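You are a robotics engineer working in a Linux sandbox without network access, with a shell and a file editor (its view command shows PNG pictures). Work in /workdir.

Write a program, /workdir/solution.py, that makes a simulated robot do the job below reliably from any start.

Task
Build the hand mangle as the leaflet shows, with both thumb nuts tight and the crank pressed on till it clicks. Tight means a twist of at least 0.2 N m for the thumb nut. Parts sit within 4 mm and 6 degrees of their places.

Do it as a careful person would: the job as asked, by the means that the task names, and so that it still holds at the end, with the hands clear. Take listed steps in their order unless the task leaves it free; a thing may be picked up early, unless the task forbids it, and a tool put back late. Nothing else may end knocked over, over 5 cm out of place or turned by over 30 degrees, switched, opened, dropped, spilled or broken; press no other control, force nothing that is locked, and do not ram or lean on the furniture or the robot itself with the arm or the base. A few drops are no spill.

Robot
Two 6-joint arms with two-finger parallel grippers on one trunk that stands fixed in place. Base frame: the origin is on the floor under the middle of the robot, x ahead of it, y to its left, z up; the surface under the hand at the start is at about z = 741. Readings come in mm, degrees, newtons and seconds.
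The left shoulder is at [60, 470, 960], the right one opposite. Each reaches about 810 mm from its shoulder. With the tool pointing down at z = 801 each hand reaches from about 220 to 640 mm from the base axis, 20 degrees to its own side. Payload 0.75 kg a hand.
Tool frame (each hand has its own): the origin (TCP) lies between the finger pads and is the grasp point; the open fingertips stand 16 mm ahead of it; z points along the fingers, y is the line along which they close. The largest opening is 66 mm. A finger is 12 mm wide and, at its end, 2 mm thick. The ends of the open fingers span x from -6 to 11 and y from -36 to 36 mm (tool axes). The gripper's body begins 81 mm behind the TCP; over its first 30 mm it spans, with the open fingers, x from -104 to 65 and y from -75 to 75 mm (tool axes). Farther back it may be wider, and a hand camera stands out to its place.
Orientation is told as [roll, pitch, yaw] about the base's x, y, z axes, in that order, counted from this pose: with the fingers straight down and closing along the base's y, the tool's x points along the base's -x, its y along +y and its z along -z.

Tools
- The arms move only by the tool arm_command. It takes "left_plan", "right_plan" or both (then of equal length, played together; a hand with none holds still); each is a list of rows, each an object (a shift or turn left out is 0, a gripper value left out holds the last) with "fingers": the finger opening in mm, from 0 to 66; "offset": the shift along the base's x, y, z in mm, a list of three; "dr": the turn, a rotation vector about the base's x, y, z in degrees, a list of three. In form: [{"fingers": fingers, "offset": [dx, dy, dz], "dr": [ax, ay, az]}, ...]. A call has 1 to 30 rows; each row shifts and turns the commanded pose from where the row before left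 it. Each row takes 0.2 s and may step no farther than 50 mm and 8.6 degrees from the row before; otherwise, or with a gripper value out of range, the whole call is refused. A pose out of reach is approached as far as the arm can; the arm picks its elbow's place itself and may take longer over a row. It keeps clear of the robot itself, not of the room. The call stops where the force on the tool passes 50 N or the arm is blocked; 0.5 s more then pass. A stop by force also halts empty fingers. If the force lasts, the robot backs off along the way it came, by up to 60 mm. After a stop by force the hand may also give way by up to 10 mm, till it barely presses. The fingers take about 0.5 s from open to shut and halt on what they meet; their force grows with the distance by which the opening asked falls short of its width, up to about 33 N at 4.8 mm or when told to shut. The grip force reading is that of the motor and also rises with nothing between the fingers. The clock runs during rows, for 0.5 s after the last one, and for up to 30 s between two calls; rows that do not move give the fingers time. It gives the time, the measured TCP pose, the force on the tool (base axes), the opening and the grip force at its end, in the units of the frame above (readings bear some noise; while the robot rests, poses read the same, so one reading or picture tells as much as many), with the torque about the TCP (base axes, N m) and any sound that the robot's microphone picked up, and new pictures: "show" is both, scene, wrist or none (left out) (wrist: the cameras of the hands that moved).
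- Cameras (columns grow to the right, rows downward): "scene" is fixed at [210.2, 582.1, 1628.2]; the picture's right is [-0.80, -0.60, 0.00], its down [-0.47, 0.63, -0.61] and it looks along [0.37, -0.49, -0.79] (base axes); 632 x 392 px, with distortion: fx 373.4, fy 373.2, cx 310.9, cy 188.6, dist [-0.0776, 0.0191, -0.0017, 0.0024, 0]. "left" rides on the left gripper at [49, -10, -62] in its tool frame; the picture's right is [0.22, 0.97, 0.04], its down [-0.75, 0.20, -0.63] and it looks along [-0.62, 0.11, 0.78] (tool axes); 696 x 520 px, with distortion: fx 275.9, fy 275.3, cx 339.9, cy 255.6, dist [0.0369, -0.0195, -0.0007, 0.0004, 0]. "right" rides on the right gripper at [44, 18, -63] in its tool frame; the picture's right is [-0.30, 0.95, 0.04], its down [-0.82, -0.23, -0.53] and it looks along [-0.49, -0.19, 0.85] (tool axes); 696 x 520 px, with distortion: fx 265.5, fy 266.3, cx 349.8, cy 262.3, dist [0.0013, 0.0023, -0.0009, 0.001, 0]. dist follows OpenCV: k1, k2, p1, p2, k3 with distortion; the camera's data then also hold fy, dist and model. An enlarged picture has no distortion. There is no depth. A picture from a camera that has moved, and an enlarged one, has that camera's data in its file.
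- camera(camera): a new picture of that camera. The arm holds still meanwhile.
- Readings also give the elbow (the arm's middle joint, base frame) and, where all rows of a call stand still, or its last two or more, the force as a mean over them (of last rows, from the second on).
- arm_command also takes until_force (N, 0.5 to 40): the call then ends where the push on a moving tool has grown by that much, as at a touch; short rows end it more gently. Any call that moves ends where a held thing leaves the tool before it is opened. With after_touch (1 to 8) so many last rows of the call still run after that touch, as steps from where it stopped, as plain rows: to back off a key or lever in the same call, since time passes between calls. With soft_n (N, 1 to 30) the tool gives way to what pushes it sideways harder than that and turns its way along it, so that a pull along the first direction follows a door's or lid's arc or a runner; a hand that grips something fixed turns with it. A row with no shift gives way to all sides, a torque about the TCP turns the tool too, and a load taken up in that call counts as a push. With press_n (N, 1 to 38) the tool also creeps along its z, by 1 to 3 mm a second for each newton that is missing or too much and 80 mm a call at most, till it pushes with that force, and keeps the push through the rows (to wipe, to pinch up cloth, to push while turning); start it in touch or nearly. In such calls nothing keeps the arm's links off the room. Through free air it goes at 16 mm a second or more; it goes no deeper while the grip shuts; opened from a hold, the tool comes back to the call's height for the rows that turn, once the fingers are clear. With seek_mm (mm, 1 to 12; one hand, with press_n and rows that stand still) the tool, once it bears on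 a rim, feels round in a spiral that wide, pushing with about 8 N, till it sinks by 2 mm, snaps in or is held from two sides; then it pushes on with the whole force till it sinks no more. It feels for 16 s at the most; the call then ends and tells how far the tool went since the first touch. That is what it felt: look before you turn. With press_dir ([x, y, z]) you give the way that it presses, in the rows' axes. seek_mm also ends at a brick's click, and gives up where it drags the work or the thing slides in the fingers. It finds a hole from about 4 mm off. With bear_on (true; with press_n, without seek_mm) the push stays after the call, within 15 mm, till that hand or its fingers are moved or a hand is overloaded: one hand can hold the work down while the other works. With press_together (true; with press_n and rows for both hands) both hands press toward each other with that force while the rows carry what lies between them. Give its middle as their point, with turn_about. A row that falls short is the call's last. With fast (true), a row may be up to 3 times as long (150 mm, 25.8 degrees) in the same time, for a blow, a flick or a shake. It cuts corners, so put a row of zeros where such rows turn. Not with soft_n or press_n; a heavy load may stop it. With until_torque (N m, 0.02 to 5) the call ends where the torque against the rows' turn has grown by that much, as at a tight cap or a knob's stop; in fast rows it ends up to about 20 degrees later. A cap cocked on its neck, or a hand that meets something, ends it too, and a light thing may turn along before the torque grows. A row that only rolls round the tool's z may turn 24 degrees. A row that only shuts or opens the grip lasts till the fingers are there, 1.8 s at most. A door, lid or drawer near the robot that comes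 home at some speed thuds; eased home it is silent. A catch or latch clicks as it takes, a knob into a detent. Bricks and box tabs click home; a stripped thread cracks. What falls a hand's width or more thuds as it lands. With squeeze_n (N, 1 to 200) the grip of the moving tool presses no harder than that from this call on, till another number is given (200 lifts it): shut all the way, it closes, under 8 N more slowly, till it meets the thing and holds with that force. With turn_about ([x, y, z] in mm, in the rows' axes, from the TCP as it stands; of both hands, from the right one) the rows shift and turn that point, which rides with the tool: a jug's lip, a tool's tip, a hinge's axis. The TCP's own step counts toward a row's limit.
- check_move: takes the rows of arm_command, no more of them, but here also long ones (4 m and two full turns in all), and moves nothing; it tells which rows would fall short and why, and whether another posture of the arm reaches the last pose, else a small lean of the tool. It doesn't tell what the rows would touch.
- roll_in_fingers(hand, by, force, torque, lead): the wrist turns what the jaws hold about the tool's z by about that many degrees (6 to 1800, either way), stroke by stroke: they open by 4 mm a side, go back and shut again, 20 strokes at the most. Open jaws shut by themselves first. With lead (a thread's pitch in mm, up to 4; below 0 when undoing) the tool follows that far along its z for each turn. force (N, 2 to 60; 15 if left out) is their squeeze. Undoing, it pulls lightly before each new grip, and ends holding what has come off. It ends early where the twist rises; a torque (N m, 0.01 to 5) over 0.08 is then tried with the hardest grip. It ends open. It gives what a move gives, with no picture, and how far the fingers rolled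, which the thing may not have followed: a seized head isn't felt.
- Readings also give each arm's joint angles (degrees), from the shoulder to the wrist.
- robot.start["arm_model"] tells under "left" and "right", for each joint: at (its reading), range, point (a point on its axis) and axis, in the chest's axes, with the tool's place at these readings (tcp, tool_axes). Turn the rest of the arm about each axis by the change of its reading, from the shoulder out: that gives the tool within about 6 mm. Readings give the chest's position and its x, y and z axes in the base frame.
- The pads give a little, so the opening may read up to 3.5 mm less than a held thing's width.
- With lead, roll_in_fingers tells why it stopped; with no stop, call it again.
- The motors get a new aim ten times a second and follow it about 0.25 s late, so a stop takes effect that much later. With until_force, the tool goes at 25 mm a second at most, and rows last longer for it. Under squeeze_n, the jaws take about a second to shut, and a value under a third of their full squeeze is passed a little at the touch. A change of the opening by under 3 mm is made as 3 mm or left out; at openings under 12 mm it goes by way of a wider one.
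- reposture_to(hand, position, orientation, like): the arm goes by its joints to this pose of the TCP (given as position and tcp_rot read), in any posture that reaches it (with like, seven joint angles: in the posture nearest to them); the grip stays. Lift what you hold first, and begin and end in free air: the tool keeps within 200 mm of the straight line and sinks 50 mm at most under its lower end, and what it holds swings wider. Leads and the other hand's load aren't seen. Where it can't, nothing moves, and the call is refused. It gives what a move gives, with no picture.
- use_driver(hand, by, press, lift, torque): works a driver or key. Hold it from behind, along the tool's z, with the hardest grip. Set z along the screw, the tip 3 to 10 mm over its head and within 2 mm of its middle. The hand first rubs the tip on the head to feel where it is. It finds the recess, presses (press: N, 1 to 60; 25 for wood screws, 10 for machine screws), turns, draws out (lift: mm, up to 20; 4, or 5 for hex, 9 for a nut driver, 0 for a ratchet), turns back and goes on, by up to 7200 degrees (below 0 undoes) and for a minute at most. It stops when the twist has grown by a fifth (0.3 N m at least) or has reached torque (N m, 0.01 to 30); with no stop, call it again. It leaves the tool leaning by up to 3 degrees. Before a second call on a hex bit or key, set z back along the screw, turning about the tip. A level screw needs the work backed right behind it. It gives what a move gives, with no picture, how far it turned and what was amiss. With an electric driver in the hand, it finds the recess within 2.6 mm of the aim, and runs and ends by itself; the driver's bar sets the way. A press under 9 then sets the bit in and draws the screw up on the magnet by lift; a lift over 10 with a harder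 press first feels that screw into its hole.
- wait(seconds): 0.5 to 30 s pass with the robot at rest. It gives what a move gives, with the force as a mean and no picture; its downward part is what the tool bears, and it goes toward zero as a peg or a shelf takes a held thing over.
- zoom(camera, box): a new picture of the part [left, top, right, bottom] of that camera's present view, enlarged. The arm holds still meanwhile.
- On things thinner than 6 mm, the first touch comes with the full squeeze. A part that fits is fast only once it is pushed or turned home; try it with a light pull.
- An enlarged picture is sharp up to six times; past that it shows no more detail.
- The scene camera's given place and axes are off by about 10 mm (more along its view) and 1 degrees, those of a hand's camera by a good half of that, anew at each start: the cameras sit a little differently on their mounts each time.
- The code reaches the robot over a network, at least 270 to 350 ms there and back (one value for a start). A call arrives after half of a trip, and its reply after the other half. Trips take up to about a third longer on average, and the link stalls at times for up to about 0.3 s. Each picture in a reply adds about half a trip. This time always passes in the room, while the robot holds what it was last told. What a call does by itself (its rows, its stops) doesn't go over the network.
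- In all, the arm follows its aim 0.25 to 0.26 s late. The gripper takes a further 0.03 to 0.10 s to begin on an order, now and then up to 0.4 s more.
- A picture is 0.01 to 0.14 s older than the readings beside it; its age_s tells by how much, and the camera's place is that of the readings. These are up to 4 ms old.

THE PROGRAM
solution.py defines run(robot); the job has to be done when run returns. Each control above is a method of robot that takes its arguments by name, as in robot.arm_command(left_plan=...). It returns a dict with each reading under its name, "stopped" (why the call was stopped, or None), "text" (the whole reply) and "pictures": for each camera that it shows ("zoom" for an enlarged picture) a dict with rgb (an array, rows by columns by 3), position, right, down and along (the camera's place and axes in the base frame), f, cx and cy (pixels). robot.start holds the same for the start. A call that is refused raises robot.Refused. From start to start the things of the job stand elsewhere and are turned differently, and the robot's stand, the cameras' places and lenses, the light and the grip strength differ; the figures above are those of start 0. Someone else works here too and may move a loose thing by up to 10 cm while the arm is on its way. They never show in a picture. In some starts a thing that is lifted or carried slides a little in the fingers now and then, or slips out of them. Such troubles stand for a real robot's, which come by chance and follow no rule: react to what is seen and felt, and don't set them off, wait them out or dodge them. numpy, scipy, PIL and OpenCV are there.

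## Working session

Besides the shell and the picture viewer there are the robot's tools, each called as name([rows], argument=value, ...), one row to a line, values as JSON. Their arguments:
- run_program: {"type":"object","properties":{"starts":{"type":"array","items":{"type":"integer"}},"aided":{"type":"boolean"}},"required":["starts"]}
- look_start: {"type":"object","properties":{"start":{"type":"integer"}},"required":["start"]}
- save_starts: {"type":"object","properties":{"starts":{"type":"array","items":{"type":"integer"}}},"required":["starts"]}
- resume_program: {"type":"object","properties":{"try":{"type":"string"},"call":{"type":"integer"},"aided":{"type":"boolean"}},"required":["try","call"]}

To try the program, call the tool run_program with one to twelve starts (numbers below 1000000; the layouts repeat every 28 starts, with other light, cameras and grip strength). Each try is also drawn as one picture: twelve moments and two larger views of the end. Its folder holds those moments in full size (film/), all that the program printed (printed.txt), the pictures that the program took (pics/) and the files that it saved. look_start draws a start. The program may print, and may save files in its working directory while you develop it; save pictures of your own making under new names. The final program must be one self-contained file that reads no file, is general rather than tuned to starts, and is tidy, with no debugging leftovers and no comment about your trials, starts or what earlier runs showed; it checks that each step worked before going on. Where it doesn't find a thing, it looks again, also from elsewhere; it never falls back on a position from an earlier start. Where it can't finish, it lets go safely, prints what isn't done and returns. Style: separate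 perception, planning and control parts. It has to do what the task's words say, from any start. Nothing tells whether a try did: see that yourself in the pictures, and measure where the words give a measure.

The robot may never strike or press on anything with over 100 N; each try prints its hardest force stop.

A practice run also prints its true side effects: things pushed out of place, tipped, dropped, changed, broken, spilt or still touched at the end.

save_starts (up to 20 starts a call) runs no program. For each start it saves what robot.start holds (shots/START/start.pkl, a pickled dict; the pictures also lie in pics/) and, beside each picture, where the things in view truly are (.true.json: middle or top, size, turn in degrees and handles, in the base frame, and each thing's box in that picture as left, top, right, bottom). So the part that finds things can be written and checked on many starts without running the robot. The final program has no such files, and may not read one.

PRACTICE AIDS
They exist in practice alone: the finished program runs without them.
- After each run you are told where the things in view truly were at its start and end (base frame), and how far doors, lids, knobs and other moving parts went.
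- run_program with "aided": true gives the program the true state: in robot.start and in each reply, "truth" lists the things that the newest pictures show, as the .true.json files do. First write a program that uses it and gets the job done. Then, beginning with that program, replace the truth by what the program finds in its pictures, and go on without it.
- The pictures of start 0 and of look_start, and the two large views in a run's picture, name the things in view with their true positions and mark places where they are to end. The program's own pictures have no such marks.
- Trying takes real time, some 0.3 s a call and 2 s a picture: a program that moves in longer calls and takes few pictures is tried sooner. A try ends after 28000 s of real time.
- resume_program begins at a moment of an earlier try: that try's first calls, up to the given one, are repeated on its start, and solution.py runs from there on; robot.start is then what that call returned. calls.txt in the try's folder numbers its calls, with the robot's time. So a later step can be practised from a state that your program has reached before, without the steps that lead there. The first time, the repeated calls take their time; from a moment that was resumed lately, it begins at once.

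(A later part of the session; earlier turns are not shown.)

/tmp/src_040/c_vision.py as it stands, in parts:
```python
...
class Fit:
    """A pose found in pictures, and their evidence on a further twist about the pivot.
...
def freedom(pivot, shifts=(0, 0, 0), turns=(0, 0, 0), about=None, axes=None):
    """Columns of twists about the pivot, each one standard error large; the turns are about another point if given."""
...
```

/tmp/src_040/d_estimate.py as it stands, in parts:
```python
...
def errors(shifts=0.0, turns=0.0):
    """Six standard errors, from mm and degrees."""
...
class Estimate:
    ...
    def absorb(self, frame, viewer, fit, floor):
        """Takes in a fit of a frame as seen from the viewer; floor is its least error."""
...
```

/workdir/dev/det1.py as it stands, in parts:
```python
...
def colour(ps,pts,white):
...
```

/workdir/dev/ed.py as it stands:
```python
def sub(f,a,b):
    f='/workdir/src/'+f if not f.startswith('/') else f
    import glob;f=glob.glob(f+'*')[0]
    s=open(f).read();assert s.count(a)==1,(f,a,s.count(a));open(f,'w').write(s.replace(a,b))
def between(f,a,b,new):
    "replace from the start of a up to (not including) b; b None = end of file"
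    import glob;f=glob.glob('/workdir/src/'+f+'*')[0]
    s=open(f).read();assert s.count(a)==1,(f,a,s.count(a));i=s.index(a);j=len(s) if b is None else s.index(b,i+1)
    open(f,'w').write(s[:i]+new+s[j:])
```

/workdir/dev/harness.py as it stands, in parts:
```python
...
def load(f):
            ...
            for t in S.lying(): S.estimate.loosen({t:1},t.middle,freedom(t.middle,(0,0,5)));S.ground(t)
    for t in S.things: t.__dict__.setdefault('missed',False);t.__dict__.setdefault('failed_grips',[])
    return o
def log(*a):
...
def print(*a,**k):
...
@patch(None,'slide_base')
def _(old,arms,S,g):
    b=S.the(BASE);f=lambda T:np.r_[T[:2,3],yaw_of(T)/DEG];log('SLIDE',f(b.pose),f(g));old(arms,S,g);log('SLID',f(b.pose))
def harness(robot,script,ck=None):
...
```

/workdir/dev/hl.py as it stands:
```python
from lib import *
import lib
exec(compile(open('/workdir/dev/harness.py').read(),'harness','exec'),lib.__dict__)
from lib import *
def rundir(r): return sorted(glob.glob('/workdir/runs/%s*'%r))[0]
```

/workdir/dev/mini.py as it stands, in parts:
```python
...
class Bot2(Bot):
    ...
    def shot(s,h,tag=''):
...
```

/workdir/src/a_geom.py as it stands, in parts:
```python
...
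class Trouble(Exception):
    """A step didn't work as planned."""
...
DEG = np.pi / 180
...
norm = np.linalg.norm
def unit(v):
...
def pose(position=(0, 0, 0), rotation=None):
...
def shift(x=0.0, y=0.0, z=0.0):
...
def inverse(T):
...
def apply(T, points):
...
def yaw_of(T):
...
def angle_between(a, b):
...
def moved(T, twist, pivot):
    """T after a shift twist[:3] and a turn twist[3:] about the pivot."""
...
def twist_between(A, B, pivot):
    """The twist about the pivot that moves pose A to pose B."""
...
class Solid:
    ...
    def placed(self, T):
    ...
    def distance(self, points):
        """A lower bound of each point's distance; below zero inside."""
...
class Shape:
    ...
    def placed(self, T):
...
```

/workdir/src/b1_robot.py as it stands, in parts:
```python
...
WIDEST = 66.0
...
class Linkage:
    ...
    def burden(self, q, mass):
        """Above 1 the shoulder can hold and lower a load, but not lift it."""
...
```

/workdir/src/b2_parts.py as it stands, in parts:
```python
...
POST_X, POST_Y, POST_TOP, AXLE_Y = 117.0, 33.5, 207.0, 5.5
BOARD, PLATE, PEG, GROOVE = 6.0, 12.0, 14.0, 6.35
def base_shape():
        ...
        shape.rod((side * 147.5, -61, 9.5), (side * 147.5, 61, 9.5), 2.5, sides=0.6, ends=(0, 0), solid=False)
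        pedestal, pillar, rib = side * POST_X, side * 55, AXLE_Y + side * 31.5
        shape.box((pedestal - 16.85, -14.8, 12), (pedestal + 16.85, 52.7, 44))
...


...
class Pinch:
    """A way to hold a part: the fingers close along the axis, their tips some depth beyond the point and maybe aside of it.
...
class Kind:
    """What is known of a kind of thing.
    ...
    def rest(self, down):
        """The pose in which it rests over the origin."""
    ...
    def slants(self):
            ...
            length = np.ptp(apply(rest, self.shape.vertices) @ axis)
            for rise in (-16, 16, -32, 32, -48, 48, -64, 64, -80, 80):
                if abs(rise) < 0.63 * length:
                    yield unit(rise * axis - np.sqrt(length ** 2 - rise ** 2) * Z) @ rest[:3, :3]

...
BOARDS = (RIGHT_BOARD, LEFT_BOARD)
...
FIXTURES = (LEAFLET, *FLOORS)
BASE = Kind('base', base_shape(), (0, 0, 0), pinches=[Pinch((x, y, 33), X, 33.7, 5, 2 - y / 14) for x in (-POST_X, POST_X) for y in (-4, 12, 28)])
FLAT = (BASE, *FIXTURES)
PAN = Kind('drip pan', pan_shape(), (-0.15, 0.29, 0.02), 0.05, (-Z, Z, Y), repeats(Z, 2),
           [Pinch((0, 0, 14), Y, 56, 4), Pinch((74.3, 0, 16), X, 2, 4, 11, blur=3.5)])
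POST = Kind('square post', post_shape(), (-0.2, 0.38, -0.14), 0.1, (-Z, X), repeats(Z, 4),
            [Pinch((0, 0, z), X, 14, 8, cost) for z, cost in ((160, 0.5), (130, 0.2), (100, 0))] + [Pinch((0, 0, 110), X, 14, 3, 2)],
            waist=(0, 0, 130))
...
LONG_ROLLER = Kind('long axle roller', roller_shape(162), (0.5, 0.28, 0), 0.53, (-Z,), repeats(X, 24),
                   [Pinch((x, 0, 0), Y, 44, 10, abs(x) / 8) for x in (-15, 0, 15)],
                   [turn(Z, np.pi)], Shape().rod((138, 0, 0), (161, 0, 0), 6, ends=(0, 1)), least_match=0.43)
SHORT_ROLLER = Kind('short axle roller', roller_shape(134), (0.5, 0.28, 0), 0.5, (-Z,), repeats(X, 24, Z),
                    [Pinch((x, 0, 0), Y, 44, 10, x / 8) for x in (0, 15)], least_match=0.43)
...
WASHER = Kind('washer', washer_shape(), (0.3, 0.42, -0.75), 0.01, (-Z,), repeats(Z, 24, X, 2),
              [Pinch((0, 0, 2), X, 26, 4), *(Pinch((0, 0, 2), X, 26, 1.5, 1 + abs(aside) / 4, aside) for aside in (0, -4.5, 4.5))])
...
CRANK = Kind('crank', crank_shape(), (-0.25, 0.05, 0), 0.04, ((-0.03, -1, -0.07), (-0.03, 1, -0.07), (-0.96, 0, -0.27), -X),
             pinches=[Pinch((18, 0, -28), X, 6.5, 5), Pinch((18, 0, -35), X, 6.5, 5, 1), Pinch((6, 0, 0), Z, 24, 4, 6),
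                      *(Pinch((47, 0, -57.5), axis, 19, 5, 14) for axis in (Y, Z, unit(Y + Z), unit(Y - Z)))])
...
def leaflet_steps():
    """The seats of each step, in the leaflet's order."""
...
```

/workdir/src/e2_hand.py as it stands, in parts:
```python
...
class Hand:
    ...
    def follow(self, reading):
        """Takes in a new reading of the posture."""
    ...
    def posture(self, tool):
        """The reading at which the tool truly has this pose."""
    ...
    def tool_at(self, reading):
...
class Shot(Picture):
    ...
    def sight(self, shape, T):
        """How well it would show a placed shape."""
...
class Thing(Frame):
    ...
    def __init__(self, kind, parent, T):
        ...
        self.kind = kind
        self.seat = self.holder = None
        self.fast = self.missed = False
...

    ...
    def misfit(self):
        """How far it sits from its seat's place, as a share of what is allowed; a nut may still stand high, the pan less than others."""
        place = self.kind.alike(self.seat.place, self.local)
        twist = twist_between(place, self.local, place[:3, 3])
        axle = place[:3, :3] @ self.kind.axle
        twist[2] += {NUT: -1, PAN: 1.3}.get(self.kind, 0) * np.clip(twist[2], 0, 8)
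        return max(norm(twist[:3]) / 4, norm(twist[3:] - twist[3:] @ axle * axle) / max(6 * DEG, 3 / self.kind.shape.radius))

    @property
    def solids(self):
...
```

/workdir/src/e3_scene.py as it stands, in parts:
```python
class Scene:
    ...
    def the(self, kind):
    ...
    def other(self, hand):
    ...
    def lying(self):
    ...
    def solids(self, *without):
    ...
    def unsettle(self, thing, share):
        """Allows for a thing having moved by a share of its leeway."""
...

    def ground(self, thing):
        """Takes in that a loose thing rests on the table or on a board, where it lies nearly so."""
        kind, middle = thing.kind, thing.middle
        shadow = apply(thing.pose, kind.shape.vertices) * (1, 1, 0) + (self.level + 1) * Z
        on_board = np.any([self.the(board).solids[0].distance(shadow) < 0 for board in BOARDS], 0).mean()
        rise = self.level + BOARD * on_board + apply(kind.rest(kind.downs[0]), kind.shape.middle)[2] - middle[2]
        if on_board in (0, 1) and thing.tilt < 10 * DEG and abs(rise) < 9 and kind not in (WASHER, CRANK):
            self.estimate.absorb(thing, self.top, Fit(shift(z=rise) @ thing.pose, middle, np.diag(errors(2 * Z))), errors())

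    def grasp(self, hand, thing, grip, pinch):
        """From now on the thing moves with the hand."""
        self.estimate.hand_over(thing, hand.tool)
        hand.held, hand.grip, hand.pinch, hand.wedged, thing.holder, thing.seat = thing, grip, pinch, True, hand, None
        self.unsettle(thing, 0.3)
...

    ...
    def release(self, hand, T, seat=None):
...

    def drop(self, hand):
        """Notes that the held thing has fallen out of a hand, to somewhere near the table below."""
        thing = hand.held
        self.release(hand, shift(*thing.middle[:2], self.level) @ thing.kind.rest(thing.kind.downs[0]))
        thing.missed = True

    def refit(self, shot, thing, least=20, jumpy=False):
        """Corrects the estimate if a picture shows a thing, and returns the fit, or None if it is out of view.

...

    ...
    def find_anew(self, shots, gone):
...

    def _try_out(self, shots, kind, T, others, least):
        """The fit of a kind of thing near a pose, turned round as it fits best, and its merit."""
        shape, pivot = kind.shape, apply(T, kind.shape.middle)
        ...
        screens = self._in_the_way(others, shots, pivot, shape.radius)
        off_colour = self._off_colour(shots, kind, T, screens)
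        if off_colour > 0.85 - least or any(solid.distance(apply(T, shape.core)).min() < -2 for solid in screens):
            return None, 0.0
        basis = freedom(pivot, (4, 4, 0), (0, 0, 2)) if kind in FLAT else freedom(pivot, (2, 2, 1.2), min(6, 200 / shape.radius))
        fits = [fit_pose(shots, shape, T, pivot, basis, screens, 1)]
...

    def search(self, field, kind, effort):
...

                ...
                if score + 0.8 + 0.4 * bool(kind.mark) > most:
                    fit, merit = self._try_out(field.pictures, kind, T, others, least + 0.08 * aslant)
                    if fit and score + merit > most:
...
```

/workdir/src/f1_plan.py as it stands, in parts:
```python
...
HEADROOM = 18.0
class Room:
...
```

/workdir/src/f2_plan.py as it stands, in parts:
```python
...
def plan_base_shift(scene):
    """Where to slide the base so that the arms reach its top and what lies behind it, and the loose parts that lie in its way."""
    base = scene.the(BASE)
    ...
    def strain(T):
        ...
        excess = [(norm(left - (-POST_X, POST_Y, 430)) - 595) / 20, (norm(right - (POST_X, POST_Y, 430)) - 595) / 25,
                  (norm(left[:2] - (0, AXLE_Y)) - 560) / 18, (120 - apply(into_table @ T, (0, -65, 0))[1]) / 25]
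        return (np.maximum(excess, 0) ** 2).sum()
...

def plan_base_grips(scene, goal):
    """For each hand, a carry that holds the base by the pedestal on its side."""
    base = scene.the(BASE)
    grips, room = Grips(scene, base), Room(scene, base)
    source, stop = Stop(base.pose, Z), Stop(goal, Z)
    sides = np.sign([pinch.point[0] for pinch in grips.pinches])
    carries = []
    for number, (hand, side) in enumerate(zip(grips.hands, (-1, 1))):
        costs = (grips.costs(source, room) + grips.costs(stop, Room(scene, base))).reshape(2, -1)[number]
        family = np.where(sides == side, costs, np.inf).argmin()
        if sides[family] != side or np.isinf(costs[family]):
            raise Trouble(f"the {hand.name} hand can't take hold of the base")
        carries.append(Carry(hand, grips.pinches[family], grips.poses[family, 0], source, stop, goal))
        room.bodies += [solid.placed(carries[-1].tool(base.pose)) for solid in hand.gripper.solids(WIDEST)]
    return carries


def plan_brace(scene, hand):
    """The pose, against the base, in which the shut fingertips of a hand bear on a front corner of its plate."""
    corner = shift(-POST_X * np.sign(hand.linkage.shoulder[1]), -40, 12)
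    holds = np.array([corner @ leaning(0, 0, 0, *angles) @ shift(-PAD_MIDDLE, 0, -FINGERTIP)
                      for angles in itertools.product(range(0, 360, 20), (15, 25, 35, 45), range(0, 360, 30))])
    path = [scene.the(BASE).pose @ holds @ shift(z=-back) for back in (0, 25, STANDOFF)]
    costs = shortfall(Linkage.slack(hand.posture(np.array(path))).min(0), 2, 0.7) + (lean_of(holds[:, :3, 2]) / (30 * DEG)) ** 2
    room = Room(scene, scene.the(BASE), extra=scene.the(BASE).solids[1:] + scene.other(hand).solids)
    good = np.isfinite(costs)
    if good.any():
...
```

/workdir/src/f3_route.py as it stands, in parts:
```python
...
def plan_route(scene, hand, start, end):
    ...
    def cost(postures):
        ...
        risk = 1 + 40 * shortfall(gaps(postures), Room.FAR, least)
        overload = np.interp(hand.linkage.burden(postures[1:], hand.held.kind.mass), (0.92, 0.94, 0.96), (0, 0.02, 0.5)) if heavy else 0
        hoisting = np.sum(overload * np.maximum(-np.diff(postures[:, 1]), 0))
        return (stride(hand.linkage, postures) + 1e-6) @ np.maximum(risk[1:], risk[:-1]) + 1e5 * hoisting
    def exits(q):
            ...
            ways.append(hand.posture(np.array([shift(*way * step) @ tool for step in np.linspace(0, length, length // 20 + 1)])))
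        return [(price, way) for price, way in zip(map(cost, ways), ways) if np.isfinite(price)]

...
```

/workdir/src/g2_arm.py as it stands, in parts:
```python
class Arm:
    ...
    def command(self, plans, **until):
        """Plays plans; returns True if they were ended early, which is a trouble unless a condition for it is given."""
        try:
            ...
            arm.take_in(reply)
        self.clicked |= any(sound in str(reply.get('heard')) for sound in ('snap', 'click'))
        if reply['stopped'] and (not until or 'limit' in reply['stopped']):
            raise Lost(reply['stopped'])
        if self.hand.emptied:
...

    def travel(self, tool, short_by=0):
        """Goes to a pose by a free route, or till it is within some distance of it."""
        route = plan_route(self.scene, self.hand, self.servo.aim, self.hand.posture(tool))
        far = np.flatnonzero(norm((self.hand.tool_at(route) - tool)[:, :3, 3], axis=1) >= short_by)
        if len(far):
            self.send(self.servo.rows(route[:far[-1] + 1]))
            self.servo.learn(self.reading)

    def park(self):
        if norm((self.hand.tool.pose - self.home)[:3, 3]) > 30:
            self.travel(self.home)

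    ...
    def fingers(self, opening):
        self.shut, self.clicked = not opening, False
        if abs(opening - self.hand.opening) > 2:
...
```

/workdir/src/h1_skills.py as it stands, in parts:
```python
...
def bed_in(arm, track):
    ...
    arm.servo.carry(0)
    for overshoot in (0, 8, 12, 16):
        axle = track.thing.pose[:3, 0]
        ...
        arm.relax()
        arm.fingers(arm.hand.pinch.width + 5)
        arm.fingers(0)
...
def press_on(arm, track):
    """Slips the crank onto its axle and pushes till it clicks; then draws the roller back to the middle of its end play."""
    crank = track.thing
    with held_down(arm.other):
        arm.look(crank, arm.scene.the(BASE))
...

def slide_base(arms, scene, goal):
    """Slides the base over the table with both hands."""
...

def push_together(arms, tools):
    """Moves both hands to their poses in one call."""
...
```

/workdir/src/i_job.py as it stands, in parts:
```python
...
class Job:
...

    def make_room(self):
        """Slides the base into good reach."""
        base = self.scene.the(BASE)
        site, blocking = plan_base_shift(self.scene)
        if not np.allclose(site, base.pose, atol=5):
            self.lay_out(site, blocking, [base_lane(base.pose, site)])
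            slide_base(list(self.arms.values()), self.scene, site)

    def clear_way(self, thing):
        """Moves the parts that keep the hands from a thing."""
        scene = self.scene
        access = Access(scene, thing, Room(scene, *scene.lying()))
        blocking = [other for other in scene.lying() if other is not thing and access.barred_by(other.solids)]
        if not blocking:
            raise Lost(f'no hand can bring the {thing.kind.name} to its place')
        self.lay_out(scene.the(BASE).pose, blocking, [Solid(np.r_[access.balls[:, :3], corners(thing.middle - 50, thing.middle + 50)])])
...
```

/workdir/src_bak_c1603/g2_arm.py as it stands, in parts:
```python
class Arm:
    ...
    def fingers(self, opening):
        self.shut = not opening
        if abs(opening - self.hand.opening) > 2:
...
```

```bash
cd /workdir/dev; cat > /tmp/e.py <<'E'
from ed import *
sub('e2','''        """How far it sits from its seat's place, as a share of what is allowed; a nut may still stand high, the pan less than others."""
''','''        """How far it sits from its seat's place, as a share of what is allowed.

        A nut may still stand high, the pan less than others; what is threaded on a post can only seem to be a little aside or low.
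        """
''')
sub('e2','''np.clip(twist[2], 0, 8)
''','''np.clip(twist[2], 0, 8)
        if self.seat.guide is POST:
            twist[:3] *= (0.5, 0.5, 1 if twist[2] > 0 else 0.35)
''')
sub('e2','self.seat = self.holder = None','self.seat = self.holder = self.origin = None')
between('e3','    def ground(self','    def grasp(self','''    def ground(self, thing):
        """Takes in that a loose thing rests on the table or on a board, where it lies nearly so and isn't on a peg."""
        kind, middle, points = thing.kind, thing.middle, apply(thing.pose, thing.kind.shape.vertices)
        shadow = points * (1, 1, 0) + (self.level + 1) * Z
        on_board = np.any([self.the(board).solids[0].distance(shadow) < 0 for board in BOARDS], 0).mean()
        rise = self.level + BOARD * on_board + apply(kind.rest(kind.downs[0]), kind.shape.middle)[2] - middle[2]
        if 0 < on_board < 1 or thing.tilt > 10 * DEG or abs(rise) > 9 or kind is CRANK or (kind is WASHER and on_board):
            rise = max(self.level + BOARD * (on_board == 1) - points[:, 2].min() - 0.5, 0)
        if rise:
            self.estimate.absorb(thing, self.top, Fit(shift(z=rise) @ thing.pose, middle, np.diag(errors(2 * Z))), errors())

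''')
sub('e3','''        self.estimate.hand_over(thing, hand.tool)
''','''        thing.origin = thing.origin if thing.holder else thing.pose
        self.estimate.hand_over(thing, hand.tool)
''')
between('e3','    def drop(self','    def refit(self','''    def drop(self, hand):
        """Notes that the held thing has fallen out of a hand: back to where it was taken, or to somewhere on the table below."""
        thing = hand.held
        thing.missed = norm((thing.pose - thing.origin)[:2, 3]) > 12
        self.release(hand, shift(*thing.middle[:2], self.level) @ thing.kind.rest(thing.kind.downs[0]) if thing.missed else thing.origin)

''')
sub('e3','def _try_out(self, shots, kind, T, others, least):','def _try_out(self, shots, kind, T, others, least, strictness):')
sub('e3','''turned round as it fits best, and its merit."""''','''turned round as it fits best, and its merit; strictness weighs the colour."""''')
sub('e3','off_colour = self._off_colour(shots, kind, T, screens)','off_colour = strictness * self._off_colour(shots, kind, T, screens)')
sub('e3','others, least + 0.08 * aslant)','others, least + 0.04 * aslant, 0.3 if aslant else 1)')
sub('g2','''        self.clicked |= any(sound in str(reply.get('heard')) for sound in ('snap', 'click'))
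        if reply['stopped'] and (not until or 'limit' in reply['stopped']):
''','''        click = any(sound in str(reply.get('heard')) for sound in ('snap', 'click'))
        self.clicked |= click
        if reply['stopped'] and not click and (not until or 'limit' in reply['stopped']):
''')
sub('g2','''which is a trouble unless a condition for it is given."""''','''which is a trouble but at a click or a given condition."""''')
sub('g2','self.shut, self.clicked = not opening, False','self.shut = not opening')
sub('h1','''    crank = track.thing
    with held_down''','''    crank, arm.clicked = track.thing, False
    with held_down''')
between('g2','    def travel(self','    def park(self','''    def travel(self, tool, short_by=0):
        """Goes to a pose by a free route, or till it is within some distance of it and can still lift its load."""
        route = plan_route(self.scene, self.hand, self.servo.aim, self.hand.posture(tool))
        if short_by:
            far = norm((self.hand.tool_at(route) - tool)[:, :3, 3], axis=1) >= short_by
            route = route[:len(np.trim_zeros(far & (self.hand.linkage.burden(route, self.servo.mass) < 0.9), 'b'))]
        if len(route):
            self.send(self.servo.rows(route))
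            self.servo.learn(self.reading)

''')
sub('f3','''        overload = np.interp(hand.linkage.burden(postures[1:], hand.held.kind.mass), (0.92, 0.94, 0.96), (0, 0.02, 0.5)) if heavy else 0
''','''        overload = np.interp(hand.linkage.burden(postures[:-1], hand.held.kind.mass), (0.92, 0.94, 0.96), (0, 0.02, 0.5)) if heavy else 0
''')
sub('f3','''        return [(price, way)''','''        for flex, tuck in itertools.product((-12, 0), (25, 45)) if heavy else ():
            tucked = q + np.array([0, 0, flex, 0, tuck, 0]) * DEG
            ways += [np.r_[joint_line(q, tucked), joint_line(tucked, tucked + np.array([0, -20, bend, 0, 0, 0]) * DEG)] for bend in (10, 30)]
        return [(price, way)''')
sub('h1','''    for overshoot in (0, 8, 12, 16):''','''    for overshoot in (0, 8, 12, 16, 6, 10, 14, 8):''')
sub('h1','''arm.fingers(arm.hand.pinch.width + 5)''','''arm.fingers(arm.hand.pinch.width + 5 + overshoot / 4)''')
sub('b2','''BASE = Kind('base', base_shape(), (0, 0, 0), pinches=[Pinch((x, y, 33), X, 33.7, 5, 2 - y / 14) for x in (-POST_X, POST_X) for y in (-4, 12, 28)])
''','''BASE = Kind('base', base_shape(), (0, 0, 0), pinches=[Pinch((x, y, 33), X, 33.7, 5, 2 - y / 14) for x in (-POST_X, POST_X) for y in (-4, 12, 28)]
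            + [Pinch((x, -50, 68), X, 15, 5) for x in (-PILLAR_X, PILLAR_X)])
''')
sub('b2','side * POST_X, side * 55,','side * POST_X, side * PILLAR_X,')
between('f2','def plan_base_grips','def plan_brace','''def plan_base_grips(scene, goal):
    """For each hand, a carry that holds the base by the pedestal on its side; if one can't, the other draws it nearer by a pillar."""
    base = scene.the(BASE)
    grips, source = Grips(scene, base), Stop(base.pose, Z)

    def holding(number, x, T, *others):
        hands = [solid.placed(other.tool(base.pose)) for other in others for solid in other.hand.gripper.solids(WIDEST)]
        room, stop = Room(scene, base, extra=hands), Stop(T, Z)
        costs = (grips.costs(source, room) + grips.costs(stop, Room(scene, base))).reshape(2, -1)[number]
        costs[[pinch.point[0] != x for pinch in grips.pinches]] = np.inf
        best = costs.argmin()
        return [Carry(grips.hands[number], grips.pinches[best], grips.poses[best, 0], source, stop, T)] if np.isfinite(costs[best]) else []

    left = holding(0, -POST_X, goal)
    right = holding(1, POST_X, goal, *left)
    if left and right:
        return left + right
    way = (goal - base.pose)[:3, 3]
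    nearer = shift(*unit(way) * min(norm(way), 60)) @ base.pose
    single = holding(0, -PILLAR_X, nearer) if left else holding(1, PILLAR_X, nearer)
    if not single:
        raise Trouble('no hand can take hold of the base')
    return single


''')
sub('f2','''(120 - apply(into_table @ T, (0, -65, 0))[1]) / 25]''','''(120 - apply(into_table @ T, (0, -65, 0))[1]) / 25, (-right[1] - 430) / 25]''')
sub('f2','''so that the arms reach its top and what lies behind it, and the loose parts that lie in its way."""''','''so that the arms reach all round it and can press the crank on, and the loose parts that lie in its way."""''')
between('h1','def slide_base','def push_together','''def slide_base(arms, base, carries):
    """Slides the base over the table with one hand or both."""
    scene, goal = arms[0].scene, carries[0].goal
    for arm, carry in zip(arms, carries):
        if not reach_for(arm, base, carry):
            raise Trouble('the base has been moved')
        grip(arm, base, carry)
    holds = [inverse(base.pose) @ arm.hand.tool.pose for arm in arms]
    aim = base.pose
    for _ in range(5):
        lag = twist_between(base.pose, goal, base.pose[:3, 3])
        if norm(lag[:3]) < 5 and abs(lag[5]) < 3 * DEG:
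            break
        aim = moved(aim, lag, aim[:3, 3])
        if norm((aim - goal)[:3, 3]) > 50:
            break
        push_together(arms, [aim @ hold for hold in holds])
        was, now = (base.pose @ holds)[:, :3, 3], np.array([arm.hand.tool.pose[:3, 3] for arm in arms])
        change = np.r_[(now - was).mean(0)[:2], 0, 0, 0, np.cross(unit(was[-1] - was[0]), unit(now[-1] - now[0]))[2]]
        base.local = inverse(scene.top.pose) @ moved(base.pose, change, was.mean(0))
    scene.unsettle(base, 0.5 if len(arms) > 1 else 1.5)
    push_together(arms, [arm.hand.tool.pose for arm in arms])
    for arm, carry in zip(arms, carries):
        let_go(arm, carry.stop.opening(carry.pinch))
        arm.look(base)


''')
between('i_','    def make_room','    def clear_way','''    def make_room(self):
        """Slides the base into good reach, by stages as long as only one hand gets at it."""
        base = self.scene.the(BASE)
        for _ in range(3):
            site, blocking = plan_base_shift(self.scene)
            if np.allclose(site, base.pose, atol=5):
                return
            self.lay_out(site, blocking, [base_lane(base.pose, site)])
            carries = plan_base_grips(self.scene, site)
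            self.arm_for(carries[0].hand)
            slide_base([self.arms[carry.hand] for carry in carries], base, carries)
            if len(carries) > 1:
                return

''')
E
python /tmp/e.py 2>&1 | tail -3; PYTHONPATH=. python /tmp/e.py; grep -n "^POST_X\|^AXLE_Y\|^POST_Y" ../src/b2_parts.py; sed -i "s/def _(old,arms,S,g):/def _(old,arms,b,cs):/; s/b=S.the(BASE);f=lambda T:np.r_\[T\[:2,3\],yaw_of(T)\/DEG\];log('SLIDE',f(b.pose),f(g));old(arms,S,g)/f=lambda T:np.r_[T[:2,3],yaw_of(T)\/DEG];log('SLIDE',len(arms),f(b.pose),f(cs[0].goal));old(arms,b,cs)/; s/t.__dict__.setdefault('failed_grips',\[\])/t.__dict__.setdefault('failed_grips',[]);t.__dict__.setdefault('origin',np.eye(4))/" harness.py; grep -n "SLIDE\|origin" harness.py | cut -c1-200; cat py.sh lib.py mk.py x2.py
```

```text
  File "/tmp/e.py", line 1, in <module>
    from ed import *
ModuleNotFoundError: No module named 'ed'
8:POST_X, POST_Y, POST_TOP, AXLE_Y = 117.0, 33.5, 207.0, 5.5
24:    for t in S.things: t.__dict__.setdefault('missed',False);t.__dict__.setdefault('failed_grips',[]);t.__dict__.setdefault('origin',np.eye(4))
132:    f=lambda T:np.r_[T[:2,3],yaw_of(T)/DEG];log('SLIDE',len(arms),f(b.pose),f(cs[0].goal));old(arms,b,cs);log('SLID',f(b.pose))
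#!/bin/bash
cd /workdir/dev; PYTHONPATH=.:$PYTHONPATH exec python "$@"
import glob,pickle,sys,os,time
sys.path.insert(0,'/workdir')
def _load():
    for f in sorted(glob.glob('/workdir/src/*.py')):
        exec(compile(open(f).read(),f,'exec'),globals())
_load()
from mont import mont
np.set_printoptions(precision=2,suppress=True,linewidth=170)
def campose(c):
    A=np.array([c['right'],c['down'],c['along']],float).T
    u,_,v=np.linalg.svd(A)
    return pose(c['position'],u@v)
def draw(pic,items,scale=1,screens=()):
    im=pic.rgb.copy()
    if scale!=1: im=cv2.resize(im,None,fx=scale,fy=scale,interpolation=cv2.INTER_CUBIC)
    for it in items:
        sh,T=it[:2];col=it[2] if len(it)>2 else (0,255,255)
        o=Outline(pic,sh,T,screens,900)
        for u in (o.pixels+.5)*scale-.5:
            x,y=int(round(u[0])),int(round(u[1]))
            if 0<=y<im.shape[0] and 0<=x<im.shape[1]: im[y,x]=col
    return im
def fit_params(make,g,obs,free,iters=4,reach=5,verbose=True):
    """obs: list of [pictures, T, screens]; joint pose+parameter fit. make(g)->Shape"""
    for it in range(iters):
        sh=make(g);H=np.eye(len(free))*0.3;b=np.zeros(len(free))
        alt=[]
        for k in free:
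            g2=dict(g);g2[k]+=0.01;alt.append(make(g2))
        for o in obs:
            pics,T,scr=o;pv=apply(T,sh.middle)
            f=refine_pose(pics,sh,T,T,pv,freedom(pv,3,2),scr,reaches=(reach,));T=o[1]=f.pose
            Js=[];rs=[];ws=[]
            for p in pics:
                ol=Outline(p,sh,T,scr,900)
                if len(ol)==0: continue
                eye=apply(inverse(T),p.eye);E=sh.edges(eye)
                from scipy.spatial import cKDTree
                idx=cKDTree(E[:,:3]).query(apply(inverse(T),ol.points))[1]
                J=ol.jacobian(pv);cols=[]
                for a in alt:
                    E2=a.edges(eye)
                    d=(E2[idx,:3]-E[idx,:3]) if len(E2)==len(E) else E2[cKDTree(E2[:,:3]).query(E[idx,:3])[1],:3]-E[idx,:3]
                    cols.append((J[:,:3]*(d@T[:3,:3].T)).sum(1)/0.01)
                off,st=ol.nearby_edges(reach);L=st*np.exp(-.5*(off/(reach/2.5))**2);k=(np.arange(len(ol)),L.argmax(1))
                Js.append(np.c_[J,np.array(cols).T]);rs.append(off[k]);ws.append(L[k]*ol.weights/np.hypot(.5,.12*norm(J[:,:3],axis=1))**2*.2)
            if not Js: continue
            J=np.concatenate(Js);r=np.concatenate(rs);w=np.concatenate(ws)
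            A=J.T@(J*w[:,None]);v=J.T@(w*r);A[:6,:6]+=np.diag([.01]*3+[100]*3)
            Ai=np.linalg.inv(A[:6,:6]);H+=A[6:,6:]-A[6:,:6]@Ai@A[:6,6:];b+=v[6:]-A[6:,:6]@Ai@v[:6]
        d=np.linalg.solve(H,b)
        for k,x in zip(free,d): g[k]+=1.3*x
    if verbose: print({k:(round(float(g[k]),2),round(float(s),2)) for k,s in zip(free,np.sqrt(np.diag(np.linalg.inv(H))))})
    return g
import mini
def FK(h,q): p,R=mini.fk(h,q);return pose(p,R)
_s0=pickle.load(open('/workdir/shots/0/start.pkl','rb'))
M0={h:inverse(pose(_s0[h+'_position'],mini.rpy2R(_s0[h+'_tcp_rot'])))@campose(_s0['pictures'][h]) for h in('left','right')}
def truecam0(h,c):
    T=campose(c)@inverse(M0[h]);q=mini.ik(h,T[:3,3],T[:3,:3])
    return FK(h,q+mini.OFF[h])@M0[h]@shift(-1.3,-2,-3)
def unjpg(c):
    c=dict(c);c['rgb']=cv2.imdecode(c['jpg'],1)[...,::-1].copy();return c
def survey_data(k): return pickle.load(open(sorted(glob.glob(f'/workdir/runs/01[5-7]_start{k}/data.pkl'))[-1],'rb'))

os.system('rm -f /workdir/m.png')
"mk.py script.py [checkpoint]: builds a practice solution.py"
import sys,glob
src='\n\n'.join(open(f).read() for f in sorted(glob.glob('/workdir/src/*.py')))
ck=glob.glob('/workdir/runs/%s*/ck_%04d.pkl'%(sys.argv[2],int(sys.argv[3])))[0] if len(sys.argv)>2 else None
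s=src+'\n'+open('/workdir/dev/harness.py').read()+'\n'+open(sys.argv[1]).read()+'\ndef run(robot): harness(robot,script,%r)\n'%ck
compile(s,'s','exec');open('/workdir/solution.py','w').write(s)
Spy.most=22
def script(job):
    job.build();job.stand_clear()
```

```bash
cd /workdir/dev; sed -i 's/^POST_X, POST_Y, POST_TOP, AXLE_Y = 117.0, 33.5, 207.0, 5.5/POST_X, POST_Y, POST_TOP, AXLE_Y, PILLAR_X = 117.0, 33.5, 207.0, 5.5, 55.0/' ../src/b2_parts.py; cat > /tmp/x.py <<'E'
from hl import *
import re
lib.log=lambda *a:None
np.set_printoptions(precision=1,suppress=True,linewidth=170)
job=load(rundir('059_start23')+'/ck_0069.pkl')
S=job.scene; base=S.the(BASE)
f=lambda T:np.r_[T[:2,3],yaw_of(T)/DEG]
for i in range(3):
    site,b=plan_base_shift(S); cs=plan_base_grips(S,site)
    print(f(base.pose),f(site),len(b),[(c.hand.name,c.pinch.point) for c in cs],f(cs[0].goal))
    base.local=inverse(S.top.pose)@cs[0].goal
    if len(cs)>1: break
def show(hand,r,m):
    B=hand.linkage.burden(r,m); up=-np.diff(r[:,1])/DEG
    return 'n%d hoistB %.2f endB %.2f'%(len(r),max([B[i] for i in range(len(up)) if up[i]>0.5],default=0),B[-1])
for d in sorted(glob.glob('/workdir/runs/059_*')):
    for n,nm in re.findall(r'^CK (\d+) (long|short)',open(d+'/log.txt').read(),re.M):
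        job=load(d+'/ck_%04d.pkl'%int(n)); S=job.scene; k=LONG_ROLLER if nm=='long' else SHORT_ROLLER
        t=S.the(k); seat=next(s for st in job.steps for s in st if s.kind is k)
        cs=plan_carries(S,t,seat_stops(S.the(BASE).pose,seat))
        if len(cs)!=1 or t.holder: continue
        c=cs[0]; h=c.hand; h.follow(h.posture(c.tool(t.pose))); h.opening=43; S.grasp(h,t,c.grip,c.pinch)
        q=h.posture(shift(z=33)@h.tool.pose); tr=Track(S,t,c); end=h.posture(tr.tool(tr.length+HEADROOM))
        t0=time.time()
        r=plan_route(S,h,q,end)
        far=norm((h.tool_at(r)-h.tool_at(end))[:,:3,3],axis=1)>=120
        r=r[:len(np.trim_zeros(far&(h.linkage.burden(r,k.mass)<0.9),'b'))]
        if not len(r): r=q[None]
        r2=plan_route(S,h,r[-1],end)
        r3=plan_route(S,h,end,h.posture(job.arms[h].home))
        print(d[-2:],nm,show(h,np.r_[[q],r],k.mass),'left %d'%norm((h.tool_at(r[-1])-h.tool_at(end))[:3,3]),'|',show(h,np.r_[r[-1:],r2],k.mass),'| back',show(h,np.r_[[end],r3],k.mass),'%.1fs'%(time.time()-t0),flush=True)
E
timeout 550 ./py.sh /tmp/x.py | cut -c1-200
```

```text
[ 537.7 -137.3  -93. ] [ 387.7 -117.3  -89. ] 0 [('right', (55.0, -50, 68))] [ 478.2 -129.4  -93. ]
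[ 478.2 -129.4  -93. ] [ 378.2 -119.4  -93. ] 0 [('left', (-117.0, 12, 33)), ('right', (117.0, 28, 33))] [ 378.2 -119.4  -93. ]
20 long n21 hoistB 0.78 endB 0.90 left 167 | n18 hoistB 0.90 endB 1.01 | back n29 hoistB 0.94 endB 0.28 4.3s
20 short n43 hoistB 0.67 endB 0.86 left 120 | n11 hoistB 0.86 endB 0.92 | back n20 hoistB 0.92 endB 0.28 12.2s
21 long n16 hoistB 0.93 endB 0.89 left 130 | n8 hoistB 0.00 endB 0.91 | back n22 hoistB 0.91 endB 0.29 4.1s
21 short n11 hoistB 0.90 endB 0.78 left 120 | n6 hoistB 0.78 endB 0.93 | back n15 hoistB 0.93 endB 0.28 3.9s
23 long n35 hoistB 0.84 endB 0.83 left 149 | n7 hoistB 0.83 endB 0.94 | back n17 hoistB 0.94 endB 0.28 6.0s
23 short n6 hoistB 0.00 endB 0.80 left 126 | n8 hoistB 0.80 endB 0.91 | back n15 hoistB 0.91 endB 0.27 4.1s
24 long n15 hoistB 0.89 endB 0.89 left 240 | n17 hoistB 0.89 endB 1.00 | back n27 hoistB 1.00 endB 0.29 9.7s
24 short n14 hoistB 0.89 endB 0.78 left 151 | n18 hoistB 0.73 endB 0.96 | back n26 hoistB 0.90 endB 0.28 3.2s
25 long n20 hoistB 0.89 endB 0.88 left 124 | n9 hoistB 0.00 endB 0.92 | back n25 hoistB 0.92 endB 0.28 8.4s
25 short n16 hoistB 0.85 endB 0.72 left 128 | n9 hoistB 0.72 endB 0.90 | back n21 hoistB 0.90 endB 0.28 2.6s
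26 long n28 hoistB 0.94 endB 0.87 left 177 | n30 hoistB 0.87 endB 1.01 | back n31 hoistB 0.94 endB 0.29 5.4s
26 short n14 hoistB 0.84 endB 0.69 left 128 | n11 hoistB 0.69 endB 0.93 | back n19 hoistB 0.93 endB 0.28 5.6s
27 long n24 hoistB 0.97 endB 0.90 left 247 | n22 hoistB 0.84 endB 1.04 | back n37 hoistB 0.93 endB 0.28 5.7s
27 short n26 hoistB 0.94 endB 0.89 left 186 | n14 hoistB 0.00 endB 0.99 | back n27 hoistB 0.94 endB 0.28 3.1s
27 short n37 hoistB 0.85 endB 0.84 left 123 | n5 hoistB 0.84 endB 0.94 | back n19 hoistB 0.94 endB 0.28 5.2s
43 long n16 hoistB 0.65 endB 0.87 left 199 | n17 hoistB 0.87 endB 1.05 | back n28 hoistB 0.97 endB 0.28 6.5s
43 short n14 hoistB 0.64 endB 0.87 left 196 | n10 hoistB 0.87 endB 1.01 | back n28 hoistB 0.93 endB 0.28 4.5s
43 short n40 hoistB 0.55 endB 0.78 left 142 | n8 hoistB 0.78 endB 0.92 | back n29 hoistB 0.92 endB 0.28 6.6s
45 long n17 hoistB 0.56 endB 0.86 left 196 | n9 hoistB 0.00 endB 1.01 | back n24 hoistB 0.94 endB 0.28 5.3s
45 short n39 hoistB 0.51 endB 0.64 left 123 | n8 hoistB 0.00 endB 0.89 | back n26 hoistB 0.89 endB 0.28 4.5s
46 long n35 hoistB 0.54 endB 0.89 left 208 | n9 hoistB 0.00 endB 0.92 | back n21 hoistB 0.92 endB 0.28 11.3s
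46 short n13 hoistB 0.65 endB 0.65 left 123 | n7 hoistB 0.00 endB 0.88 | back n18 hoistB 0.88 endB 0.28 2.3s
47 long n16 hoistB 0.68 endB 0.84 left 121 | n16 hoistB 0.83 endB 0.96 | back n23 hoistB 0.95 endB 0.28 4.9s
47 short n37 hoistB 0.58 endB 0.68 left 120 | n8 hoistB 0.68 endB 0.92 | back n22 hoistB 0.92 endB 0.27 7.9s
```

```bash
cd /workdir/dev; ls ../runs/059_start21/survey* ../runs/059_start25/survey* | tr '\n' ' '; grep -E "^CK|^TROU" ../runs/059_start25/log.txt | tail -22 | head -8 | cut -c1-120;  grep -E "^CK|^TROU" ../runs/059_start21/log.txt | tail -22 | head -12 | cut -c1-120
```

```text
../runs/059_start21/survey_0036.pkl ../runs/059_start21/survey_0126.pkl ../runs/059_start21/survey_0133.pkl ../runs/059_start21/survey_0400.pkl ../runs/059_start21/survey_0406.pkl ../runs/059_start21/survey_0549.pkl ../runs/059_start21/survey_0562.pkl ../runs/059_start21/survey_0902.pkl ../runs/059_start21/survey_0909.pkl ../runs/059_start21/survey_0949.pkl ../runs/059_start21/survey_0956.pkl ../runs/059_start21/survey_0996.pkl ../runs/059_start21/survey_1003.pkl ../runs/059_start21/survey_1043.pkl ../runs/059_start21/survey_1050.pkl ../runs/059_start21/survey_1090.pkl ../runs/059_start21/survey_1097.pkl ../runs/059_start21/survey_1137.pkl ../runs/059_start21/survey_1144.pkl ../runs/059_start25/survey_0036.pkl ../runs/059_start25/survey_0478.pkl ../runs/059_start25/survey_0490.pkl CK 684 washer
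CK 701 washer
TROUBLE 701 Lost('no hand can bring the washer to its place') clear_way
CK 701 survey
CK 738 washer
TROUBLE 738 Lost('no hand can bring the washer to its place') clear_way
CK 738 survey
CK 772 washer
CK 836 washer
CK 861 washer
TROUBLE 865 Lost("the right camera doesn't show the washer in its place") pick>reach_for>close_in>look
CK 865 survey
CK 909 washer
TROUBLE 913 Lost("the right camera doesn't show the washer in its place") pick>reach_for>close_in>look
CK 913 survey
CK 956 washer
TROUBLE 960 Lost("the right camera doesn't show the washer in its place") pick>reach_for>close_in>look
CK 960 survey
CK 1003 washer
TROUBLE 1007 Lost("the right camera doesn't show the washer in its place") pick>reach_for>close_in>look
```

```bash
cd /workdir/dev; cat > /tmp/x.py <<'E'
from hl import *
lib.log=lambda *a:None
np.set_printoptions(precision=1,suppress=True,linewidth=170)
seats=[s for st in leaflet_steps() for s in st if s.kind is WASHER]
def pl(S,t):
    for seat in seats:
        print('   ',[(c.hand.name,np.array(c.source.skew)/DEG,int(lean_of((c.source.pose@c.grip)[:3,2])/DEG),int(lean_of((c.goal@c.grip)[:3,2])/DEG),c.goal[:3,3]) for c in plan_carries(S,t,seat_stops(S.the(BASE).pose,seat))])
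job=load(rundir('059_start25')+'/ck_0701.pkl'); S=job.scene
for t in S.lying():
    if t.kind is WASHER:
        print(t.middle,S.level); S.unsettle(t,.4); S.ground(t); print(t.middle); pl(S,t)
for n in (902,909,956):
    S,shots,gone=load(rundir('059_start21')+'/survey_%04d.pkl'%n)
    t0=time.time(); r=S.find_anew(shots,gone)
    print(n,[(t.kind.name,t.middle,int(t.tilt/DEG),t in gone) for t in r],int(time.time()-t0))
    if r[0] not in gone: pl(S,r[0])
E
timeout 550 ./py.sh /tmp/x.py | cut -c1-250; grep -n -A2 "^WASHER" ../src/b2_parts.py
```

```text
[315.6 -52.5 737.6] 737.1211242012071
[315.6 -52.6 738.7]
    [('left', array([0., 0.]), 6, 7, array([480.9, 163.4, 926.5]))]
    [('right', array([0., 0.]), 6, 7, array([461.4, -69.8, 926.5]))]
[ 379.5 -389.8  753. ] 737.1063849362207
[ 379.5 -389.8  753. ]
    [('right', array([0., 0.]), 13, 14, array([328. ,  98. , 737.2])), ('left', array([0., 0.]), 7, 7, array([480.9, 163.4, 926.5]))]
    [('right', array([0., 0.]), 13, 15, array([461.4, -69.8, 926.5]))]
902 [('washer', array([ 375. , -380.7,  757.9]), 48, False)] 2
    [('right', array([0., 0.]), 48, 0, array([328. , -98. , 742.3])), ('left', array([0., 0.]), 14, 14, array([539.6, 164.7, 931.8]))]
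    [('right', array([0., 0.]), 4, 45, array([465.3, -57.1, 931.8]))]
909 [('washer', array([ 377.1, -378.1,  758.8]), 5, True)] 3
956 [('washer', array([ 377.1, -378.1,  758.9]), 5, True)] 3
271:WASHER = Kind('washer', washer_shape(), (0.3, 0.42, -0.75), 0.01, (-Z,), repeats(Z, 24, X, 2),
272-              [Pinch((0, 0, 2), X, 26, 4), *(Pinch((0, 0, 2), X, 26, 1.5, 1 + abs(aside) / 4, aside) for aside in (0, -4.5, 4.5))])
273-NUT = Kind('thumb nut', nut_shape(), (-0.5, 0.27, 0.09), 0.02, (-Z, Z, X), repeats(Z, 24),
```

```bash
cd /workdir/dev; cat > /tmp/x.py <<'E'
from hl import *
lib.log=lambda *a:None
np.set_printoptions(precision=1,suppress=True,linewidth=170)
for n in (902,909,956,1003):
    S,shots,gone=load(rundir('059_start21')+'/survey_%04d.pkl'%n)
    old=S._try_out; R=[]
    def tr(shots,kind,T,others,least,st):
        r=old(shots,kind,T,others,least,st)
        if norm(T[:2,3]-(375,-380))<14:
            f,m=old(shots,kind,T,others,0.1,0)
            sh=sorted(shots, key=lambda shot: -shot.sight(kind.shape, T))[:5]
            R.append((f.match if f else 0,'%s t%d least %.2f col %.2f %s'%(T[:3,3],angle_between(T[:3,2],Z)/DEG,least,S._off_colour(sh,kind,T,[]),bool(r[0])),f and (int(angle_between(f.pose[:3,2],Z)/DEG),f.pose[:3,3])))
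        return r
    S._try_out=tr
    r=S.find_anew(shots,gone)
    print(n,len(R))
    for x in sorted(R,key=lambda x:-x[0])[:3]: print('   %.2f'%x[0],*x[1:])
E
timeout 550 ./py.sh /tmp/x.py | cut -c1-250; sed -n '/    def scan/,$p' ../src/e_detect.py
```

```text
902 8
   0.62 [ 375.4 -378.8  755.8] t37 least 0.51 col 0.16 True (45, array([ 375.4, -379.3,  756.1]))
   0.52 [ 375.  -380.   748.2] t0 least 0.62 col 0.22 False (5, array([ 376.1, -378.6,  749.7]))
   0.52 [ 375.  -380.   748.2] t0 least 0.62 col 0.22 False (5, array([ 376.1, -378.6,  749.7]))
909 8
   0.51 [ 375.4 -378.8  755.8] t37 least 0.51 col 0.15 False (38, array([ 375.7, -378.2,  755.9]))
   0.51 [ 375.3 -378.8  755.8] t37 least 0.51 col 0.27 False (38, array([ 375.7, -378.2,  755.8]))
   0.50 [ 375.4 -378.8  755.8] t37 least 0.51 col 0.21 False (38, array([ 375.7, -378.3,  755.8]))
956 7
   0.53 [ 375.4 -378.8  755.9] t37 least 0.51 col 0.19 False (37, array([ 375.9, -378.4,  756. ]))
   0.52 [ 375.6 -378.9  755.9] t37 least 0.51 col 0.22 False (37, array([ 375.9, -378.3,  756.1]))
   0.51 [ 375.3 -378.8  755.9] t37 least 0.51 col 0.24 False (38, array([ 375.9, -378.3,  756.1]))
1003 8
   0.51 [ 375.6 -378.9  756. ] t37 least 0.51 col 0.22 False (37, array([ 375.6, -378. ,  756.1]))
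   0.51 [ 375.3 -378.8  756. ] t37 least 0.51 col 0.20 False (37, array([ 375.7, -378.1,  756.1]))
   0.50 [ 375.4 -378.8  756. ] t37 least 0.51 col 0.17 False (37, array([ 375.7, -378.2,  756. ]))
    def scan(self, shape, rest, span, heights=(0,), count=1, taken=(), near=None):
        """The best places of a resting shape, as pairs of score and pose.

        It is turned within the span, lies in no taken solid, and within near (a centre and a radius) if that is given.
        """
        points, along = self._template(shape, rest, int(np.clip(2.5 * shape.radius, 60, 160)))
        reach = norm(points[:, :2], axis=1).max()
        yaws = np.linspace(0, span, int(span * reach / (1.3 * self.cell)) + 1, endpoint=False)
        choices = list(itertools.product(heights, yaws))
        columns, rows = self.size
        best, chosen = np.zeros((rows, columns), np.int16), np.zeros((rows, columns), np.int16)
        for number, (height, yaw) in enumerate(choices):
            cells = np.rint(apply(upright(0, 0, height, yaw), points) / (self.cell, self.cell, self.LEVEL)).astype(int)
            bins = np.rint((np.arctan2(along[:, 1], along[:, 0]) + yaw) * self.BINS / np.pi).astype(int) % self.BINS
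            bins[np.abs(along[:, 2]) > 0.7] = self.UPRIGHT
            score = np.zeros_like(best)
            for (i, j, level), direction in zip(cells.tolist(), bins.tolist()):
                if abs(i) < columns and abs(j) < rows:
                    score[max(-j, 0):rows - max(j, 0), max(-i, 0):columns - max(i, 0)] += \
                        self._layer(level, direction)[max(j, 0):rows + min(j, 0), max(i, 0):columns + min(i, 0)]
            np.copyto(chosen, number, where=score > best)
            np.maximum(best, score, out=best)
        for solid in taken:
            cv2.fillConvexPoly(best, cv2.convexHull(np.rint((solid.vertices[:, :2] - self.low) / self.cell).astype(np.int32)), 0)
        if near:
            best[norm(self.low + self.cell * np.indices(self.size).T - near[0][:2], axis=2) > near[1]] = 0
        self._layers.clear()
        self._slices = {level: edges for level, edges in self._slices.items() if level < 16}
        places = []
        for _ in range(count):
            _, score, _, cell = cv2.minMaxLoc(best)
            height, yaw = choices[chosen[cell[::-1]]]
            places.append((score / (100 * len(points)), upright(*(self.low + self.cell * np.array(cell)), self.table + height, yaw) @ rest))
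            cv2.circle(best, cell, int(min(0.7 * shape.radius, 24) / self.cell), -1, -1)
        return places
```

```bash
cd /workdir/dev; cat > /tmp/e.py <<'E'
from ed import *
sub('b2','''            for rise in (-16, 16, -32, 32, -48, 48, -64, 64, -80, 80):
                if abs(rise) < 0.63 * length:''','''            for rise in min(16, 0.37 * length) * np.array([-1, 1, -2, 2, -3, 3, -4, 4, -5, 5]):
                if abs(rise) < 0.75 * length:''')
E
./py.sh /tmp/e.py; timeout 550 ./py.sh /tmp/x.py | cut -c1-250 | grep -A1 "^[0-9]"; python mk.py x2.py
```

```text
902 12
   0.62 [ 375.7 -378.7  751.5] t47 least 0.51 col 0.21 True (45, array([ 375.3, -379.2,  754. ]))
--
909 12
   0.46 [ 375.7 -378.7  751.5] t47 least 0.51 col 0.43 False (49, array([ 375.4, -379.1,  752.4]))
--
956 11
   0.44 [ 375.7 -378.7  751.6] t47 least 0.51 col 0.37 False (49, array([ 375.7, -379.3,  752.1]))
--
1003 12
   0.46 [ 375.5 -378.6  751.7] t47 least 0.51 col 0.38 False (50, array([ 375.8, -379.4,  752.2]))
```

```bash
cd /workdir/dev; cat > /tmp/e.py <<'E'
from ed import *
sub('e3','others, least, strictness):','others, least, aslant):')
sub('e3','and its merit; strictness weighs the colour.','and its merit; aslant, colour and height are less sure.')
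sub('e3','off_colour = strictness * ','off_colour = (0.3 if aslant else 1) * ')
sub('e3','freedom(pivot, (2, 2, 1.2), min(6','freedom(pivot, (2, 2, 3 if aslant else 1.2), min(6')
sub('e3','least + 0.04 * aslant, 0.3 if aslant else 1)','least + 0.03 * aslant, aslant)')
E
./py.sh /tmp/e.py; sed -i 's/others,0.1,0)/others,0.1,st)/' /tmp/x.py; timeout 550 ./py.sh /tmp/x.py | cut -c1-250 | grep -A1 "^[0-9]"; python mk.py x2.py
```

```text
902 12
   0.65 [ 375.7 -378.7  751.5] t47 least 0.50 col 0.21 True (48, array([ 375.4, -379.4,  756. ]))
--
909 12
   0.63 [ 375.5 -378.6  751.5] t47 least 0.50 col 0.32 True (45, array([ 375.4, -379. ,  757.1]))
--
956 11
   0.64 [ 375.5 -378.6  751.6] t47 least 0.50 col 0.33 True (45, array([ 375.8, -379. ,  757.1]))
--
1003 12
   0.60 [ 375.5 -378.6  751.7] t47 least 0.50 col 0.38 False (45, array([ 375.5, -379. ,  757. ]))
```

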